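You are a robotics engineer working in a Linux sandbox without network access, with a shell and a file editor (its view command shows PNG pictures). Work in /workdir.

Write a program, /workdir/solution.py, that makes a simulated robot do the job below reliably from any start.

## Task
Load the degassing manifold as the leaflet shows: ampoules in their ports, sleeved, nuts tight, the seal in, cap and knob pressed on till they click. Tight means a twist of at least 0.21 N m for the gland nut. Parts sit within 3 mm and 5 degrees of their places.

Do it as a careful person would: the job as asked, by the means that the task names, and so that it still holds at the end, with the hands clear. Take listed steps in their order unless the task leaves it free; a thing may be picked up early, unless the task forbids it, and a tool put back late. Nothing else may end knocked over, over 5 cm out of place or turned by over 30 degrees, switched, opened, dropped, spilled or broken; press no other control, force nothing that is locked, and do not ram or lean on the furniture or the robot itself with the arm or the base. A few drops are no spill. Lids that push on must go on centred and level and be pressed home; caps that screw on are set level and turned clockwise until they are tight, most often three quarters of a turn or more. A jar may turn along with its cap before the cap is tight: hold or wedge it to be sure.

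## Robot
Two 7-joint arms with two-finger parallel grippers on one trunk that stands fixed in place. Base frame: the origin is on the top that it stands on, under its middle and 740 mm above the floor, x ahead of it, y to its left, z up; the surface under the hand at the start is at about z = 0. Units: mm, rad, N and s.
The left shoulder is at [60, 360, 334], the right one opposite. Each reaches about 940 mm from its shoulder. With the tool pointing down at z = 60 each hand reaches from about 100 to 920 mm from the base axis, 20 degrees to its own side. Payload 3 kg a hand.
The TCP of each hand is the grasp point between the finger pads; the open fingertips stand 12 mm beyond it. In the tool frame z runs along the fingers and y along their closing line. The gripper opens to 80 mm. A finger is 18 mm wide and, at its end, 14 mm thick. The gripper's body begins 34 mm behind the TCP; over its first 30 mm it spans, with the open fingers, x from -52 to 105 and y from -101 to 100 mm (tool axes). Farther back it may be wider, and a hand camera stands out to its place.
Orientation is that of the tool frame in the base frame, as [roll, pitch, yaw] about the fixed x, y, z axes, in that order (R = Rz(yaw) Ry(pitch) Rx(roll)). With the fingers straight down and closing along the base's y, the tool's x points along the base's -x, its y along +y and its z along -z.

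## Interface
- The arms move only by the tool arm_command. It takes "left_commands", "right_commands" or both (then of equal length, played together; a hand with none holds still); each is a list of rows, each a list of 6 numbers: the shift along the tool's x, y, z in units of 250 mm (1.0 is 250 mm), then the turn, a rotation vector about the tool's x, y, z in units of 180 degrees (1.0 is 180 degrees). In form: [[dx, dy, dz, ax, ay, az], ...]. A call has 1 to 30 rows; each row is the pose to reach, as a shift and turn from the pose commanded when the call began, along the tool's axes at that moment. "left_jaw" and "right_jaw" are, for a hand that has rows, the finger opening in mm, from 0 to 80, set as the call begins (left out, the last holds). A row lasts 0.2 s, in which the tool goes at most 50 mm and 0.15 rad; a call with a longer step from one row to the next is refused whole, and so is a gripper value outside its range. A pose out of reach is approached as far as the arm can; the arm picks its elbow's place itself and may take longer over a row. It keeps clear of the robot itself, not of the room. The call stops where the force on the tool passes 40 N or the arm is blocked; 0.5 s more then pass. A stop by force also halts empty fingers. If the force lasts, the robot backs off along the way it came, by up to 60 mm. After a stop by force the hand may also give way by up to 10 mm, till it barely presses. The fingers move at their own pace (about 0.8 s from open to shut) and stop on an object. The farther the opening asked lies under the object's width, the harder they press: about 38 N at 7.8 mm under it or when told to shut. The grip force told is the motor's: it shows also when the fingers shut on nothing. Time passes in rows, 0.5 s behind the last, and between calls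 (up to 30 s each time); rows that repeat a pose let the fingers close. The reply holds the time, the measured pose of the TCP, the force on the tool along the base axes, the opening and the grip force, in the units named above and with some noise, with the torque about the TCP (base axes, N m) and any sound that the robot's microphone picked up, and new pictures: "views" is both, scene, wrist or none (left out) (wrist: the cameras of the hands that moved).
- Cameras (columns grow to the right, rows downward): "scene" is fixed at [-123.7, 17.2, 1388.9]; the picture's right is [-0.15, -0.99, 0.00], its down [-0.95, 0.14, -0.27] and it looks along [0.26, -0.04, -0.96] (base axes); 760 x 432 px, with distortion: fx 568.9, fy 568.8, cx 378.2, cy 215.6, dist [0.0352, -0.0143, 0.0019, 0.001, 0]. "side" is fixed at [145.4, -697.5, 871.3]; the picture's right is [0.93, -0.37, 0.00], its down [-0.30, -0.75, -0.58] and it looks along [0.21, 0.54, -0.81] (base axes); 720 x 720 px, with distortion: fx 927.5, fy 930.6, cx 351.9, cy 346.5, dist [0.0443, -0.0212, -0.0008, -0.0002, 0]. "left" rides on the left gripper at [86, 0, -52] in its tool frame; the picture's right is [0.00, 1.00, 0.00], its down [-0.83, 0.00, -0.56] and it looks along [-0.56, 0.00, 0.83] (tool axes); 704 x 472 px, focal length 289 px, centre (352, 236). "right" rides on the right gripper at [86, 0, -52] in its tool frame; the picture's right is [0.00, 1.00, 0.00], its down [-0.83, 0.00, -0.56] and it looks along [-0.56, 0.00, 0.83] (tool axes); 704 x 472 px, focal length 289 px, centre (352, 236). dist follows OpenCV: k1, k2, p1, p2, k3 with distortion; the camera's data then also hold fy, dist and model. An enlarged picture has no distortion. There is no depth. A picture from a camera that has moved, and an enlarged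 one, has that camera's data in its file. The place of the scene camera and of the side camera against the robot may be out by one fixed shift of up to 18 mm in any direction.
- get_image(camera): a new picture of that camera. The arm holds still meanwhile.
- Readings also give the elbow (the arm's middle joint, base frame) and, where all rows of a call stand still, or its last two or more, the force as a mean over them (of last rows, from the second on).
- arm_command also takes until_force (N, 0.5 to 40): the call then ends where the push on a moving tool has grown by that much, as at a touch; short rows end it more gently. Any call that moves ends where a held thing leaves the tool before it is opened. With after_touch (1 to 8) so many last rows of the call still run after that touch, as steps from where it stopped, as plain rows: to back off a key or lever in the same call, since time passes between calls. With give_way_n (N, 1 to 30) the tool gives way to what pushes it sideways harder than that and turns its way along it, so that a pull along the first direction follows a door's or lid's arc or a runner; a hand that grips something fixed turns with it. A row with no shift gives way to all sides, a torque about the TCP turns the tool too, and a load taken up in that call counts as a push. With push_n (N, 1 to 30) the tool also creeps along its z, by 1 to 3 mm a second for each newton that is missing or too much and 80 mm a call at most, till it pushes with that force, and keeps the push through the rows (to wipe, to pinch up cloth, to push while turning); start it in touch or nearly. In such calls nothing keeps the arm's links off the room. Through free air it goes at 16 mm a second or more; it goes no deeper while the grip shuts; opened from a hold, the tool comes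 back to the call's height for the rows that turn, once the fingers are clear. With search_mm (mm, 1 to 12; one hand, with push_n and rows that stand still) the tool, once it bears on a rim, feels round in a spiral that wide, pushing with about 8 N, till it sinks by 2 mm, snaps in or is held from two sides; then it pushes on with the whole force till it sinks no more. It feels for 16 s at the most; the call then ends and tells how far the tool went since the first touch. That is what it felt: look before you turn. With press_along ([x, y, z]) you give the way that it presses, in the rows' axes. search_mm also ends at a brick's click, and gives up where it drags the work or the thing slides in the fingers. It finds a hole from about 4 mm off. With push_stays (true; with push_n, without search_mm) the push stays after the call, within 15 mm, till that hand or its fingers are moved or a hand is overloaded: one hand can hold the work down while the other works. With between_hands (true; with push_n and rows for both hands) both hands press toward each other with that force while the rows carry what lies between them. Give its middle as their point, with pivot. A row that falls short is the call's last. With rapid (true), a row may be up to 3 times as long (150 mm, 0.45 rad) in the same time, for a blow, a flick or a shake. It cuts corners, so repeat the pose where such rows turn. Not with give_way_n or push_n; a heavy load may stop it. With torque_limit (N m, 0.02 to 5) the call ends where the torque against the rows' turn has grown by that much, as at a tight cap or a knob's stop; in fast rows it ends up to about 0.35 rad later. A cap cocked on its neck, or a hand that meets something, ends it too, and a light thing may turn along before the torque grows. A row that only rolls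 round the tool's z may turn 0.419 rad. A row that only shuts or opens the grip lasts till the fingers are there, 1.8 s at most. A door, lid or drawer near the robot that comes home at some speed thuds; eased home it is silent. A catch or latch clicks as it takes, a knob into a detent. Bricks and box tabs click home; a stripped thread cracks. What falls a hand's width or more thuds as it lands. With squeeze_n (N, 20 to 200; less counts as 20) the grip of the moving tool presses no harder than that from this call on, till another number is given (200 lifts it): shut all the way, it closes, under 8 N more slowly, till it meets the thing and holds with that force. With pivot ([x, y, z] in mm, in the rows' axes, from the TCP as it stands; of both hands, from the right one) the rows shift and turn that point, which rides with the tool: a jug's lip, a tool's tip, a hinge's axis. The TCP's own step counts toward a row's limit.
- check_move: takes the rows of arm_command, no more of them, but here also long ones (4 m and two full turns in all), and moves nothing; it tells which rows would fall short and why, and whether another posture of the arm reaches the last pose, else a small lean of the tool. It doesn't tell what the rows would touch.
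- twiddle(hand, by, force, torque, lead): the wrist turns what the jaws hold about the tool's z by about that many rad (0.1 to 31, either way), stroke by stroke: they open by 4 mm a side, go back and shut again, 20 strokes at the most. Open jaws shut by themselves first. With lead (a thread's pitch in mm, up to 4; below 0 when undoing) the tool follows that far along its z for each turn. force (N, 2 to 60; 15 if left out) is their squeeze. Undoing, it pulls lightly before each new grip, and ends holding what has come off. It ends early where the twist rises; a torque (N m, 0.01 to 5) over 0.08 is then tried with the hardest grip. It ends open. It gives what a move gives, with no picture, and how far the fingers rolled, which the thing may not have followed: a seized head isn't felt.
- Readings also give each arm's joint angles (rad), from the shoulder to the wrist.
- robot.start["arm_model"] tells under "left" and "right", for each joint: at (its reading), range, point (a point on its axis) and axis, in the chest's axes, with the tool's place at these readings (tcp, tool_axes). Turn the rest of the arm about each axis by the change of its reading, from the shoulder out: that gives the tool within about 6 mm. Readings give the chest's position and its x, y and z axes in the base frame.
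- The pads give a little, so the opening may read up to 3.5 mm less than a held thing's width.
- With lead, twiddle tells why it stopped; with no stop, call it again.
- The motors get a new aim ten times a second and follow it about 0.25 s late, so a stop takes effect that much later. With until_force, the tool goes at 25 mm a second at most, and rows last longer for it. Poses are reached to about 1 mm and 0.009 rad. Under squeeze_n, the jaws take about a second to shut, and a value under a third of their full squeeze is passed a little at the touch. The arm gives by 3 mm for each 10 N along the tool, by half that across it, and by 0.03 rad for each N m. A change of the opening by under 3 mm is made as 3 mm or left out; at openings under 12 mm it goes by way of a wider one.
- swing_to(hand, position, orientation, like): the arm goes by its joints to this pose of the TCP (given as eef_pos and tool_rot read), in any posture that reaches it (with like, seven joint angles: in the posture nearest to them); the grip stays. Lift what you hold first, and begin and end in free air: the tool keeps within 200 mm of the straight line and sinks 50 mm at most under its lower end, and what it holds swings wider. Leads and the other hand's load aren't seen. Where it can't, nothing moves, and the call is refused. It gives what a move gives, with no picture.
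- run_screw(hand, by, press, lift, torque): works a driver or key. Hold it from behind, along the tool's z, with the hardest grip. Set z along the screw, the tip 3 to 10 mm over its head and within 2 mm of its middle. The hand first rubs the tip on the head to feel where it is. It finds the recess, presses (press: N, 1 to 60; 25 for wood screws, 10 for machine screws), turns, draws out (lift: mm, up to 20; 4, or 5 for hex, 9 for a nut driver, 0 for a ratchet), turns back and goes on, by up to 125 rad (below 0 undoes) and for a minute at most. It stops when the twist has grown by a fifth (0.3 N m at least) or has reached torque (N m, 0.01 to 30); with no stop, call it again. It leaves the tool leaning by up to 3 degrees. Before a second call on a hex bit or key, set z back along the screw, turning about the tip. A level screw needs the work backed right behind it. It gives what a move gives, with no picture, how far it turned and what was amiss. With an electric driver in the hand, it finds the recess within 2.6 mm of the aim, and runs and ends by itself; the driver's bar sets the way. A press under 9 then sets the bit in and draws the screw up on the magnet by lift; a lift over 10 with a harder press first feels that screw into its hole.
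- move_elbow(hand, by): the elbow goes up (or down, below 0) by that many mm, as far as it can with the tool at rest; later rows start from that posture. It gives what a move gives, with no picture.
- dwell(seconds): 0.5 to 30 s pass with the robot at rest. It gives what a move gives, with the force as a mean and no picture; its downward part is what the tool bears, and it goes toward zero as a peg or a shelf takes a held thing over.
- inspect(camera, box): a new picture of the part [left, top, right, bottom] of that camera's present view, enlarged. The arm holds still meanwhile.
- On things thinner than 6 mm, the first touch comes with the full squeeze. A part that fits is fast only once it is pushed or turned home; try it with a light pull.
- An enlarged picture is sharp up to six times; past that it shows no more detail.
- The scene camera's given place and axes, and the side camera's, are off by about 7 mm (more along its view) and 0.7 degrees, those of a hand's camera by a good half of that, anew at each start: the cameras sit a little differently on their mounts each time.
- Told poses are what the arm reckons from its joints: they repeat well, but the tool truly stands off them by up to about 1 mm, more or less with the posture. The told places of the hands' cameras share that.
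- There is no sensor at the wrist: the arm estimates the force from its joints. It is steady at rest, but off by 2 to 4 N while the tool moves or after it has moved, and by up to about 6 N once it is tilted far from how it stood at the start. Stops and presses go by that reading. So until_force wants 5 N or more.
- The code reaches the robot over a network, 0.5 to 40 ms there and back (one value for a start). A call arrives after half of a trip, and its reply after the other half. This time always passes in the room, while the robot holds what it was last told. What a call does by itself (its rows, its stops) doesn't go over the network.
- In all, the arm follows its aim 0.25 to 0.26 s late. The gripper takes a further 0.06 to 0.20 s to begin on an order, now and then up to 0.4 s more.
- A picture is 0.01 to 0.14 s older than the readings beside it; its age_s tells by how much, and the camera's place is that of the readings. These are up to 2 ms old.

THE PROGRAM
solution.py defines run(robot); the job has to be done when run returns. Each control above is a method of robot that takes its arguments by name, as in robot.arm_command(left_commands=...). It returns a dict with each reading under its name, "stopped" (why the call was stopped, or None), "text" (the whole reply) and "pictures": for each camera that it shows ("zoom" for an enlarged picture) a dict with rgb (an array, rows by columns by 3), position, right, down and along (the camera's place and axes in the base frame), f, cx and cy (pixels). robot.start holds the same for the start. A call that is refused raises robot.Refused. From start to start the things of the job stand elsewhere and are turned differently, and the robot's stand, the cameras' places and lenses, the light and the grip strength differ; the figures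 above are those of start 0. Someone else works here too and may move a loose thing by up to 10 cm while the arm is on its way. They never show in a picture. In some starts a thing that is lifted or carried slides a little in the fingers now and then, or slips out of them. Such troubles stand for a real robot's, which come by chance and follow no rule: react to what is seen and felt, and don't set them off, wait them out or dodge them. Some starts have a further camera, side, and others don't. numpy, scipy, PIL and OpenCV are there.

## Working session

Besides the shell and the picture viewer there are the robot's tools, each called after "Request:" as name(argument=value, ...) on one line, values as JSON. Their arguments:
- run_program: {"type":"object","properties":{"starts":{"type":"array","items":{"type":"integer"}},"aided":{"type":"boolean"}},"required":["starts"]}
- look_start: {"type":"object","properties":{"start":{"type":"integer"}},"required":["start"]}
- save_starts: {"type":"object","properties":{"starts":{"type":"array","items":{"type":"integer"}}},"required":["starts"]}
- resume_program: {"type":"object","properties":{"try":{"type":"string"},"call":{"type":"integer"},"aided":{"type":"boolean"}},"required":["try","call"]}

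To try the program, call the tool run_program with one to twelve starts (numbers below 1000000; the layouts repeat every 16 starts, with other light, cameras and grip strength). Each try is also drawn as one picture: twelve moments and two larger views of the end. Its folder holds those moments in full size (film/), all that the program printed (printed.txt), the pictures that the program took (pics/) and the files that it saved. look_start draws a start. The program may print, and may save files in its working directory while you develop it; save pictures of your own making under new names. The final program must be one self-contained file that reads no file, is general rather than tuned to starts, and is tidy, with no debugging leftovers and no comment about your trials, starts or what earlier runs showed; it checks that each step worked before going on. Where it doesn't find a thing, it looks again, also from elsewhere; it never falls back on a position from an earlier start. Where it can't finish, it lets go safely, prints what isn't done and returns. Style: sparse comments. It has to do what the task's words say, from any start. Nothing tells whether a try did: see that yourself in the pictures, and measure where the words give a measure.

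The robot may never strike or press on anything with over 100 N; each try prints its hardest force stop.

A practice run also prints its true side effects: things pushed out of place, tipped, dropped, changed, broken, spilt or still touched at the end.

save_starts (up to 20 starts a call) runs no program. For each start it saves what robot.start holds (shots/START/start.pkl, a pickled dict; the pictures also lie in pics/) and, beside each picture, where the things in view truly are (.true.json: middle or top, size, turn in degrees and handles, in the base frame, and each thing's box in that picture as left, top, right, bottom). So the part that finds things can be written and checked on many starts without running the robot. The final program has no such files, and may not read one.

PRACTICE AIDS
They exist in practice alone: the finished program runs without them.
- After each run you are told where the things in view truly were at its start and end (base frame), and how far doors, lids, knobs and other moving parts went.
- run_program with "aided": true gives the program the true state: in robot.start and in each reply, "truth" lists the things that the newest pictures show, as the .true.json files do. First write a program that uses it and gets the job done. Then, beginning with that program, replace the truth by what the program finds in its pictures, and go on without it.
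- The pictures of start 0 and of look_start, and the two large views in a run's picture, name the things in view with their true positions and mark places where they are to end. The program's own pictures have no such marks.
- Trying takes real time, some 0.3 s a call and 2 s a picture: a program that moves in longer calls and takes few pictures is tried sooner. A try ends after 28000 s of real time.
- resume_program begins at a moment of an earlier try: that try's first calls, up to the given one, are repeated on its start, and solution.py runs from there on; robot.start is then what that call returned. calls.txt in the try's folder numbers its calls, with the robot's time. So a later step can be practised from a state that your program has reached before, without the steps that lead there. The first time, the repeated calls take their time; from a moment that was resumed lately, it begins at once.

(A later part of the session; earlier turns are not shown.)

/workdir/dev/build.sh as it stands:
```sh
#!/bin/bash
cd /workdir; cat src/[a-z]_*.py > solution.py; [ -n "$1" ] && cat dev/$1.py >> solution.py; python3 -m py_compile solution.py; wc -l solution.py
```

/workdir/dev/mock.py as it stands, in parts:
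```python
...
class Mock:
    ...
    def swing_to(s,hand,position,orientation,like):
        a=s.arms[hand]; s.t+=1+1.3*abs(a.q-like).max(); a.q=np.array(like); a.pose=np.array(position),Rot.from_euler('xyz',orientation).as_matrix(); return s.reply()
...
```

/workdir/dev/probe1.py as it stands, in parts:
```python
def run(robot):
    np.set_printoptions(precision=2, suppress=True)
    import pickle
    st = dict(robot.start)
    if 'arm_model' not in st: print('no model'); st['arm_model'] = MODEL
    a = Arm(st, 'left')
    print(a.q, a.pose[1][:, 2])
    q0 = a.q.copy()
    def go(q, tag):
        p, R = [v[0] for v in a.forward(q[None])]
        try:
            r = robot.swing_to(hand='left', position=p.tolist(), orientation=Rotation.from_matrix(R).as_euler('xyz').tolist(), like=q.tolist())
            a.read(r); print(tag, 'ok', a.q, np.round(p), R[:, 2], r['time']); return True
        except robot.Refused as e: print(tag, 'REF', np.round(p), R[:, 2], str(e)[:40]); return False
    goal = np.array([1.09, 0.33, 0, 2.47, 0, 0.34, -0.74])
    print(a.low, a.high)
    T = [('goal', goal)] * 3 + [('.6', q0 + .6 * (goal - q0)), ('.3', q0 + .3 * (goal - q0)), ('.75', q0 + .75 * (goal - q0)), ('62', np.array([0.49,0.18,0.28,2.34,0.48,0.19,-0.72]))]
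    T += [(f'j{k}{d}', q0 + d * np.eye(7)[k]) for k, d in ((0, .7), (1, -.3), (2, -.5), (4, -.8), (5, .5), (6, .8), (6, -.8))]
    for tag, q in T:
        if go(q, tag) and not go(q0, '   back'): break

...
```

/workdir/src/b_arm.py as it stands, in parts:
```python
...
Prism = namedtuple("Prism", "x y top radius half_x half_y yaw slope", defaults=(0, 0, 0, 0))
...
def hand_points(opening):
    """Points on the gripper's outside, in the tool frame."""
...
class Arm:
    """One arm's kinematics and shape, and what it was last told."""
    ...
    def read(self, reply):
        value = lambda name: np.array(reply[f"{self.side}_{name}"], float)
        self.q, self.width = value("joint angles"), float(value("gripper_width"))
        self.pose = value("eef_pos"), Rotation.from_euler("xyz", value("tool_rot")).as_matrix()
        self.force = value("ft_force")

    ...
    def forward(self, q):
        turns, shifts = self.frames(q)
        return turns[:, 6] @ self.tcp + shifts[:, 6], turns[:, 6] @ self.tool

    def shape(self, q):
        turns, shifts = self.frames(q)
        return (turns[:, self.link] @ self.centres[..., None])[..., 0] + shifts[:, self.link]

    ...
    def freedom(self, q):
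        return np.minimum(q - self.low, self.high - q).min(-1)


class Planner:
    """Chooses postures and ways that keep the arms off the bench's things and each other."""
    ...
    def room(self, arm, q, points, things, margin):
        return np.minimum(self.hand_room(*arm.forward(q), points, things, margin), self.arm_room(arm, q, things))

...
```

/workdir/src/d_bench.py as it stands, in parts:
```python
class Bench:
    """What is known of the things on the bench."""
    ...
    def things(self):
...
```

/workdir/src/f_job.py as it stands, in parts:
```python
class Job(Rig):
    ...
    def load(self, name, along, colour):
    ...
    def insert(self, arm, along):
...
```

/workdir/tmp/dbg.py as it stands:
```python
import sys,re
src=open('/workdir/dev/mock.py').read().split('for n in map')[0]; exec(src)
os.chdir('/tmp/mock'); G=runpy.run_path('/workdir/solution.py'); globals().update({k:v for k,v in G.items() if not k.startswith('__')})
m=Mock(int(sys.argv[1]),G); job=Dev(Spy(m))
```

```bash
cd /workdir && python3 - <<'EOF'
s=open('/workdir/dev/probe1.py').read()
i=s.index("    print(a.low, a.high)"); j=s.index("\nMODEL =")
s=s[:i]+'''    st2 = dict(st); b = Arm(st2, 'right'); P = Planner([a, b]); B = Bench(); B.manifold = np.array([336., 200, 0]); B.rack = np.array([456., 200, 0]); B.leaflet = np.array([509., 146, 0.03])
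    rng = np.random.default_rng(1); log = []; ok = 0
    N = np.array([-0.2,0,0.89,2.53,1.28,-0.28,-0.84])
    while len(log) < 150 and ok < 40:
        q = N + rng.uniform(-0.2, 0.9) * (goal - N) + rng.normal(0, 1, 7) * [.25, .2, .25, .15, .4, .2, .4]
        if a.freedom(q) < 0.1: continue
        path = np.linspace(a.q, q, 30)
        if P.room(a, path, hand_points(36), B.things() + [Prism(0, 0, 40, 2000)], 15).min() < 0: continue
        p, R = [v[0] for v in a.forward(q[None])]; qa = a.q.copy()
        try:
            r = robot.swing_to(hand='left', position=p.tolist(), orientation=Rotation.from_matrix(R).as_euler('xyz').tolist(), like=q.tolist())
            a.read(r); log.append((qa, q, a.q.copy(), r['time'])); ok += 1
        except robot.Refused as e: log.append((qa, q, None, str(e)))
    pickle.dump(log, open('sw.pkl', 'wb')); print(len(log), ok)
'''+s[j:]
open('/workdir/dev/probe1.py','w').write(s)
EOF
bash dev/build.sh probe1
```

```text
872 solution.py
```

Request:
resume_program(try="015_start12", call=58, aided=true)

```text
start 12: the program ran to its end; ended at 171 s after 50 calls; force stops 0; side effects: dm cap is still touched; picture: runs/018_start12/film.png
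truly, at the start (base frame, mm): green banded ampoule middle [456.0, 179.0, 32.0], turned -90.0 degrees; seal sleeve middle [150.0, 242.0, 6.0], turned -133.0 degrees; red banded ampoule middle [456.0, 263.0, 32.0], turned -90.0 degrees; seal sleeve middle [300.0, 540.0, 6.0], turned -31.0 degrees; yellow banded ampoule middle [456.0, 137.0, 32.0], turned -90.0 degrees; seal sleeve middle [177.0, 307.0, 6.0], turned -56.0 degrees; blue banded ampoule middle [456.0, 221.0, 32.0], turned -90.0 degrees; seal sleeve middle [415.0, 493.0, 6.0], turned -49.0 degrees; port seal middle [449.0, 335.0, 6.0], turned 9.0 degrees; gland nut middle [195.0, -224.0, 12.0], turned 154.0 degrees; gland nut middle [466.0, -66.0, 12.0], turned -5.0 degrees; gland nut middle [147.0, 17.0, 12.0], turned -74.0 degrees; gland nut middle [365.0, -53.0, 12.0], turned 113.0 degrees; port cap middle [240.0, 489.0, 10.0], turned -25.0 degrees; vent knob middle [147.0, 132.0, 9.0], turned -9.0 degrees; manifold leaflet middle [605.0, 146.0, 133.0], turned -88.0 degrees
truly, at the end (base frame, mm): green banded ampoule middle [456.0, 179.0, 32.0], turned -90.0 degrees; seal sleeve middle [150.0, 242.0, 6.0], turned -133.0 degrees; red banded ampoule middle [456.0, 263.0, 32.0], turned -90.0 degrees; seal sleeve middle [199.0, -99.0, 6.0], turned -144.0 degrees; yellow banded ampoule middle [456.0, 136.0, 32.0], turned -105.0 degrees; seal sleeve middle [177.0, 307.0, 6.0], turned -56.0 degrees; blue banded ampoule middle [456.0, 221.0, 32.0], turned -90.0 degrees; seal sleeve middle [415.0, 493.0, 6.0], turned -49.0 degrees; port seal middle [449.0, 335.0, 6.0], turned 9.0 degrees; gland nut middle [195.0, -224.0, 12.0], turned 154.0 degrees; gland nut middle [466.0, -66.0, 12.0], turned -5.0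 degrees; gland nut middle [147.0, 17.0, 12.0], turned -74.0 degrees; gland nut middle [365.0, -53.0, 12.0], turned 113.0 degrees; port cap middle [658.0, 110.0, 428.0], turned 118.0 degrees; vent knob middle [147.0, 132.0, 9.0], turned -9.0 degrees; manifold leaflet middle [605.0, 146.0, 133.0], turned -88.0 degrees
[-0.2  -0.    0.89  2.53  1.28 -0.28 -0.84] [ 0.65 -0.19 -0.74]
50 40
```

```bash
cd /workdir && bash dev/build.sh aided && cat tmp/dbg.py > tmp/sw3.py && cat >> tmp/sw3.py <<'EOF'
a=job.arms[0]
L=pickle.load(open('/workdir/runs/018_start12/sw.pkl','rb')); t=83
for qa,qb,qe,r in L:
    q=np.linspace(qa,qb,41); p,R=a.forward(q); tilt=np.arccos(-R[:,2,2])
    print('ok ' if qe is not None else 'REF',qb,np.round(p[-1]),'tilt',tilt[[0,-1]],tilt.max().round(2),'dq',abs(qa-qb).max().round(2),*(('off',abs(qe-qb).max().round(2),'t',round(r-t,1)) if qe is not None else (r[:20],)))
    if qe is not None: t=r
EOF
python3 tmp/sw3.py 12
```

```text
911 solution.py
ok  [ 0.47  0.19  0.24  2.64  0.99 -0.16 -0.57] [466. 131. 126.] tilt [0.74 0.41] 0.74 dq 0.67 off 0.02 t 1.7
ok  [ 0.4   0.14  0.67  2.4   0.7  -0.13 -0.56] [ 412. -127.  269.] tilt [0.42 0.73] 0.73 dq 0.41 off 0.03 t 2.2
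ok  [-0.34 -0.17  0.87  2.53  1.24 -0.05 -0.44] [558. 185. 305.] tilt [0.73 0.76] 0.76 dq 0.75 off 0.05 t 2.5
ok  [ 0.76 -0.    0.15  2.49  0.43 -0.01 -1.21] [442. -65. 281.] tilt [0.76 0.66] 0.76 dq 1.05 off 0.22 t 3.9
ok  [-0.17  0.08  0.98  2.28  1.24  0.03 -0.95] [533. -24. 314.] tilt [0.66 0.81] 0.81 dq 0.79 off 0.01 t 2.2
ok  [ 0.33  0.14  0.88  2.46  0.35 -0.14 -0.99] [ 302. -179.  265.] tilt [0.82 0.72] 0.82 dq 0.91 off 0.01 t 2.0
REF [-0.06 -0.3   0.53  2.66  1.46 -0.36 -0.83] [524. 308. 351.] tilt [0.72 0.93] 0.93 dq 1.1 it found no way ther
ok  [ 0.11  0.22  0.82  2.51  0.99  0.02 -1.73] [407. -26. 158.] tilt [0.72 0.5 ] 0.72 dq 0.72 off 0.04 t 2.4
ok  [ 0.45 -0.12  0.53  2.4   0.99  0.   -0.52] [442. -79. 366.] tilt [0.5  0.84] 0.84 dq 1.19 off 0.02 t 2.3
ok  [ 0.12 -0.12  0.35  2.78  1.01 -0.31 -0.76] [511. 272. 240.] tilt [0.84 0.7 ] 0.84 dq 0.38 off 0.03 t 1.3
ok  [ 0.84  0.22  0.32  2.38  0.65 -0.09 -0.51] [ 350. -159.  213.] tilt [0.7  0.62] 0.7 dq 0.75 off 0.04 t 2.6
ok  [ 0.35 -0.25  0.4   2.87 -0.05 -0.08 -0.53] [397.  57. 242.] tilt [0.62 0.6 ] 0.62 dq 0.72 off 0.06 t 2.6
ok  [-0.14 -0.02  0.89  2.46  1.2  -0.23 -1.16] [538.  80. 301.] tilt [0.59 0.8 ] 0.8 dq 1.19 off 0.13 t 2.5
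ok  [ 0.55  0.17  0.41  2.53 -0.03  0.3  -1.01] [333. -48. 132.] tilt [0.8  0.16] 0.8 dq 1.11 off 0.02 t 2.4
ok  [ 0.52  0.16  0.65  2.31  0.41 -0.25 -0.77] [ 369. -209.  336.] tilt [0.16 0.93] 0.93 dq 0.55 off 0.04 t 2.1
ok  [ 0.47  0.06  0.45  2.6   0.82  0.46 -0.7 ] [322.  -4. 142.] tilt [0.93 0.39] 0.93 dq 0.72 off 0.06 t 1.6
ok  [-0.35  0.17  1.12  2.6   1.2  -0.4   0.32] [495. 125. 204.] tilt [0.39 0.64] 0.64 dq 1.02 off 0.01 t 3.7
REF [ 0.46  0.09  0.26  2.25  0.41  0.08 -0.28] [561. -42. 333.] tilt [0.64 0.73] 0.74 dq 0.85 it found no way ther
ok  [-0.28 -0.08  0.93  2.49  1.61 -0.36 -0.9 ] [537. 201. 293.] tilt [0.64 0.79] 0.79 dq 1.2 off 0.04 t 2.6
REF [-0.52 -0.3   1.15  2.37  1.17 -0.3  -0.69] [582. 123. 454.] tilt [0.79 1.15] 1.15 dq 0.45 it found no way ther
REF [ 0.23  0.02  0.63  2.55  0.63  0.02 -1.  ] [443. -17. 230.] tilt [0.79 0.55] 0.79 dq 0.99 it found no way ther
ok  [ 0.22  0.19  0.56  2.38  1.13 -0.44 -1.22] [564.  76. 262.] tilt [0.79 0.82] 0.82 dq 0.54 off 0.02 t 1.5
ok  [ 0.27  0.21  0.32  2.63  0.11 -0.02 -0.64] [467.  88. 119.] tilt [0.82 0.33] 0.82 dq 1.01 off 0.01 t 3.0
ok  [ 0.58  0.17  0.4   2.35  0.57  0.19 -1.04] [ 407. -113.  217.] tilt [0.33 0.5 ] 0.5 dq 0.48 off 0.01 t 1.3
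ok  [ 0.85  0.11  0.37  2.5   0.49  0.28 -0.65] [ 241. -125.  173.] tilt [0.5  0.34] 0.5 dq 0.39 off 0.1 t 1.4
ok  [ 0.02  0.36  0.69  2.57  1.37 -0.2  -0.24] [443. 143.  78.] tilt [0.34 0.33] 0.42 dq 0.91 off 0.03 t 3.1
REF [ 0.29 -0.02  0.35  2.47  0.22 -0.15 -0.86] [555.  27. 333.] tilt [0.32 0.84] 0.84 dq 1.16 it found no way ther
REF [ 0.18  0.26  0.79  2.59  0.6  -0.08 -0.84] [369. -38. 135.] tilt [0.32 0.45] 0.45 dq 0.77 it found no way ther
REF [ 0.09  0.05  0.6   2.44  1.5  -0.22 -1.5 ] [540. 132. 251.] tilt [0.32 0.69] 0.69 dq 1.26 it found no way ther
REF [ 0.02 -0.15  0.9   2.54  1.79 -0.15 -1.33] [443.  67. 268.] tilt [0.32 0.72] 0.72 dq 1.09 it found no way ther
ok  [ 0.95  0.1   0.41  2.51  1.    0.15 -0.37] [ 212. -139.  185.] tilt [0.32 0.49] 0.49 dq 0.91 off 0.02 t 2.3
ok  [ 0.17  0.09  0.89  2.6   0.56  0.06 -0.5 ] [337. -68. 185.] tilt [0.5  0.45] 0.5 dq 0.79 off 0.03 t 2.0
ok  [-0.13 -0.01  0.38  2.55  1.25 -0.39 -0.53] [577. 389. 277.] tilt [0.45 0.8 ] 0.8 dq 0.68 off 0.1 t 1.6
ok  [-0.14 -0.04  1.25  2.28  1.31  0.   -0.67] [ 401. -140.  356.] tilt [0.8  0.87] 0.87 dq 0.78 off 0.09 t 2.1
ok  [-0.05  0.27  0.69  2.49  0.97 -0.16 -0.57] [528. 109. 157.] tilt [0.87 0.53] 0.87 dq 0.46 off 0.03 t 1.5
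ok  [-0.15  0.24  0.64  2.57  1.32  0.08 -1.03] [484. 182. 105.] tilt [0.53 0.42] 0.53 dq 0.46 off 0.01 t 1.4
ok  [-0.03  0.31  1.    2.64  1.08 -0.2  -0.79] [372.  27. 116.] tilt [0.42 0.42] 0.42 dq 0.36 off 0.04 t 1.3
ok  [ 0.52  0.23  0.69  2.53  0.9  -0.35 -0.9 ] [347. -96. 192.] tilt [0.42 0.65] 0.65 dq 0.54 off 0.03 t 1.6
ok  [ 0.75  0.23  0.22  2.46  0.46  0.23 -1.13] [362. -67. 131.] tilt [0.65 0.29] 0.65 dq 0.57 off 0.03 t 1.5
ok  [-0.3   0.12  0.86  2.54  1.12 -0.03 -1.08] [530. 157. 185.] tilt [0.29 0.53] 0.53 dq 1.03 off 0.01 t 2.4
ok  [ 0.44 -0.02  0.35  2.66  0.55  0.16 -0.93] [419.  41. 186.] tilt [0.53 0.37] 0.53 dq 0.74 off 0.25 t 1.9
ok  [ 0.28 -0.12  0.92  2.61  1.18 -0.44 -1.07] [384. -32. 317.] tilt [0.37 0.92] 0.92 dq 0.6 off 0.02 t 1.5
ok  [-0.09 -0.06  0.55  2.63  0.95  0.08 -1.23] [526. 199. 215.] tilt [0.92 0.51] 0.92 dq 0.52 off 0.02 t 2.1
ok  [ 0.39 -0.2   0.96  2.85  0.53 -0.05 -0.25] [227. -43. 196.] tilt [0.52 0.49] 0.52 dq 1.0 off 0.0 t 2.8
REF [ 0.9   0.3   0.06  2.51  0.96 -0.12 -1.  ] [421.   6. 109.] tilt [0.49 0.4 ] 0.49 dq 0.9 it found no way ther
REF [-0.73  0.15  1.33  2.66  1.53 -0.37 -0.76] [474. 242. 171.] tilt [0.49 0.5 ] 0.54 dq 1.12 it found no way ther
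ok  [ 0.54  0.34  0.77  2.43  0.8  -0.07 -0.08] [ 253. -164.  154.] tilt [0.49 0.54] 0.54 dq 0.54 off 0.05 t 2.6
ok  [ 0.19  0.3   0.77  2.59  0.78  0.14 -1.56] [327. -16.  93.] tilt [0.54 0.38] 0.54 dq 1.52 off 0.01 t 2.7
ok  [ 0.27  0.17  0.43  2.6   0.37  0.29 -0.89] [409.  62. 110.] tilt [0.38 0.21] 0.38 dq 0.66 off 0.01 t 1.8
ok  [ 0.92  0.05 -0.42  2.33  0.42 -0.46 -0.91] [650. 112. 431.] tilt [0.21 1.2 ] 1.2 dq 0.85 off 0.09 t 3.6
```

```bash
cd /workdir && cat > dev/logs.py <<'EOF'
import pickle, numpy as np, cv2
def load(run): return pickle.load(open(f'/workdir/runs/{run}/log.pkl', 'rb'))
def mont(ims, out, cols, width=None):
    ims = [np.asarray(i).astype(np.uint8) for i in ims]
    ims = [np.dstack([i] * 3) if i.ndim == 2 else i for i in ims]
    if width: ims = [cv2.resize(i, (width, int(round(i.shape[0] * width / i.shape[1]))), interpolation=cv2.INTER_AREA if width < i.shape[1] else cv2.INTER_CUBIC) for i in ims]
    h, w = max(i.shape[0] for i in ims), max(i.shape[1] for i in ims); rows = -(-len(ims) // cols)
    M = np.zeros((rows * (h + 2), cols * (w + 2), 3), np.uint8)
    for k, i in enumerate(ims): y, x = k // cols * (h + 2), k % cols * (w + 2); M[y:y + i.shape[0], x:x + i.shape[1]] = i
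    cv2.imwrite(out, M[..., ::-1])
EOF
python3 - <<'EOF'
import sys; sys.path.insert(0,'/workdir/dev'); from logs import *
L=load('015_start3')
for i,e in enumerate(L[:20]): print(i,e['n'],e['by'],e['side'],np.shape(e['pic']['rgb']),round(e['pic']['f']),e['step'],np.round(e['pose'][0]))
print(len(L), L[0]['pic'].keys(), L[0]['truth'][0])
mont([e['pic']['rgb'] for e in L[:12]],'/tmp/m.png',3,640)
EOF
```

```text
0 5 survey left (472, 704, 3) 289 None [330. 200. 420.]
1 9 survey right (472, 704, 3) 289 None [ 330. -200.  420.]
2 13 calibrate right (472, 704, 3) 289 None [366.  60. 150.]
3 15 calibrate right (472, 704, 3) 289 None [366.  60. 150.]
4 17 calibrate right (472, 704, 3) 289 None [366.  60. 150.]
5 20 survey right (472, 704, 3) 482 None [ 316. -100.  340.]
6 21 survey right (472, 704, 3) 578 None [ 316. -100.  340.]
7 26 calibrate left (472, 704, 3) 289 None [366. -60. 150.]
8 28 calibrate left (472, 704, 3) 289 None [366. -60. 150.]
9 30 calibrate left (472, 704, 3) 289 None [366. -60. 150.]
10 33 survey left (472, 704, 3) 455 None [396. 170. 340.]
11 34 survey left (472, 704, 3) 550 None [396. 170. 340.]
12 37 approach left (472, 704, 3) 289 None [ 246. -322.   77.]
13 53 approach right (472, 704, 3) 289 None [235. 385.  72.]
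14 68 approach right (472, 704, 3) 289 ('ampoule', 93, 'green') [456. -22. 105.]
15 76 insert right (472, 704, 3) 486 ('ampoule', 93, 'green') [336.  93. 130.]
16 82 insert right (472, 704, 3) 813 ('ampoule', 93, 'green') [336.  93. 137.]
17 85 approach right (472, 704, 3) 289 ('ampoule', 31, 'red') [456.  64. 105.]
18 93 insert right (472, 704, 3) 486 ('ampoule', 31, 'red') [336.  31. 130.]
19 99 insert right (472, 704, 3) 808 ('ampoule', 31, 'red') [336.  31. 136.]
61 dict_keys(['position', 'right', 'down', 'along', 'f', 'cx', 'cy', 'age_s', 'rgb']) {'name': 'green banded ampoule', 'centre': [456.0, -21.0, 32.0], 'size': [12.0, 12.0, 64.0], 'yaw': -90.0, 'tilt': 0, 'foot_top_z': [0.0, 64.0]}
```

View /tmp/m.png

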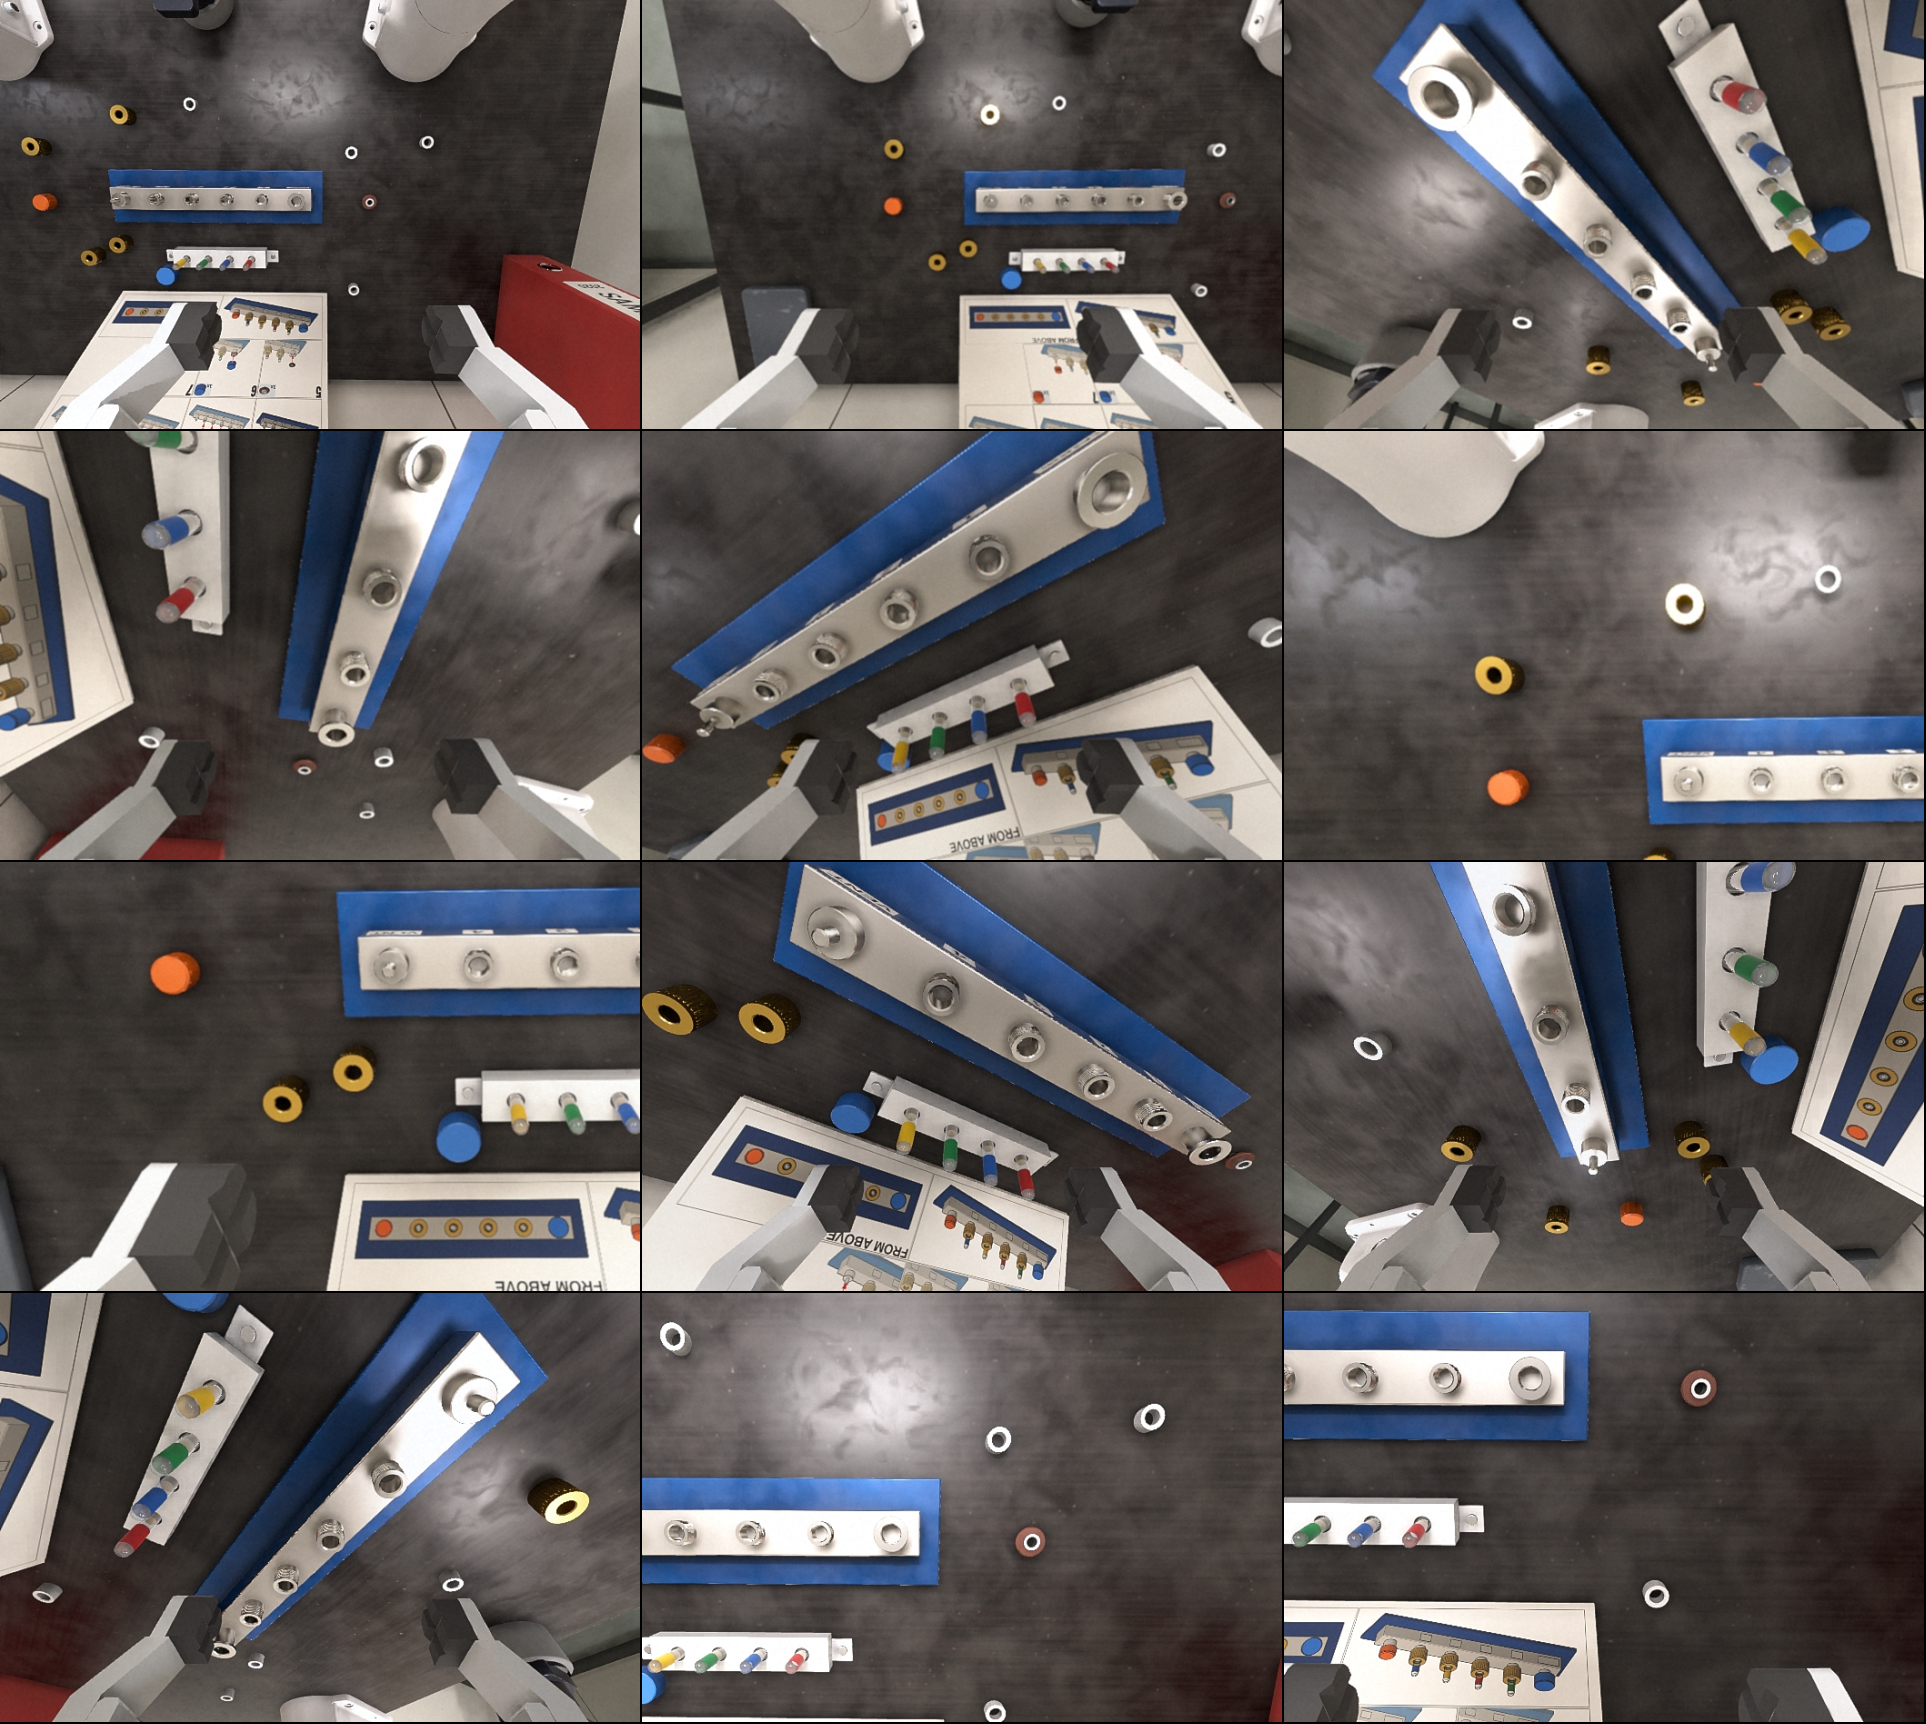

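```bash
cd /workdir && python3 - <<'EOF'
import sys; sys.path.insert(0,'/workdir/dev'); from logs import *
L=load('015_start0')
S=[e for e in L if e['step'] and e['step'][1] in (93,155,-155)]
print([(e['by'],e['step'][0],round(e['pic']['f'])) for e in S])
mont([e['pic']['rgb'] for e in S],'/tmp/m.png',3,560)
EOF
```

```text
[('approach', 'ampoule', 289), ('insert', 'ampoule', 488), ('insert', 'ampoule', 818), ('approach', 'sleeve', 289), ('insert', 'sleeve', 591), ('insert', 'sleeve', 814), ('approach', 'nut', 289), ('insert', 'nut', 527), ('insert', 'nut', 808), ('approach', 'seal', 289), ('insert', 'seal', 693), ('insert', 'seal', 610), ('approach', 'cap', 289), ('insert', 'cap', 588), ('insert', 'cap', 627), ('approach', 'knob', 289), ('insert', 'knob', 612), ('insert', 'knob', 641)]
```

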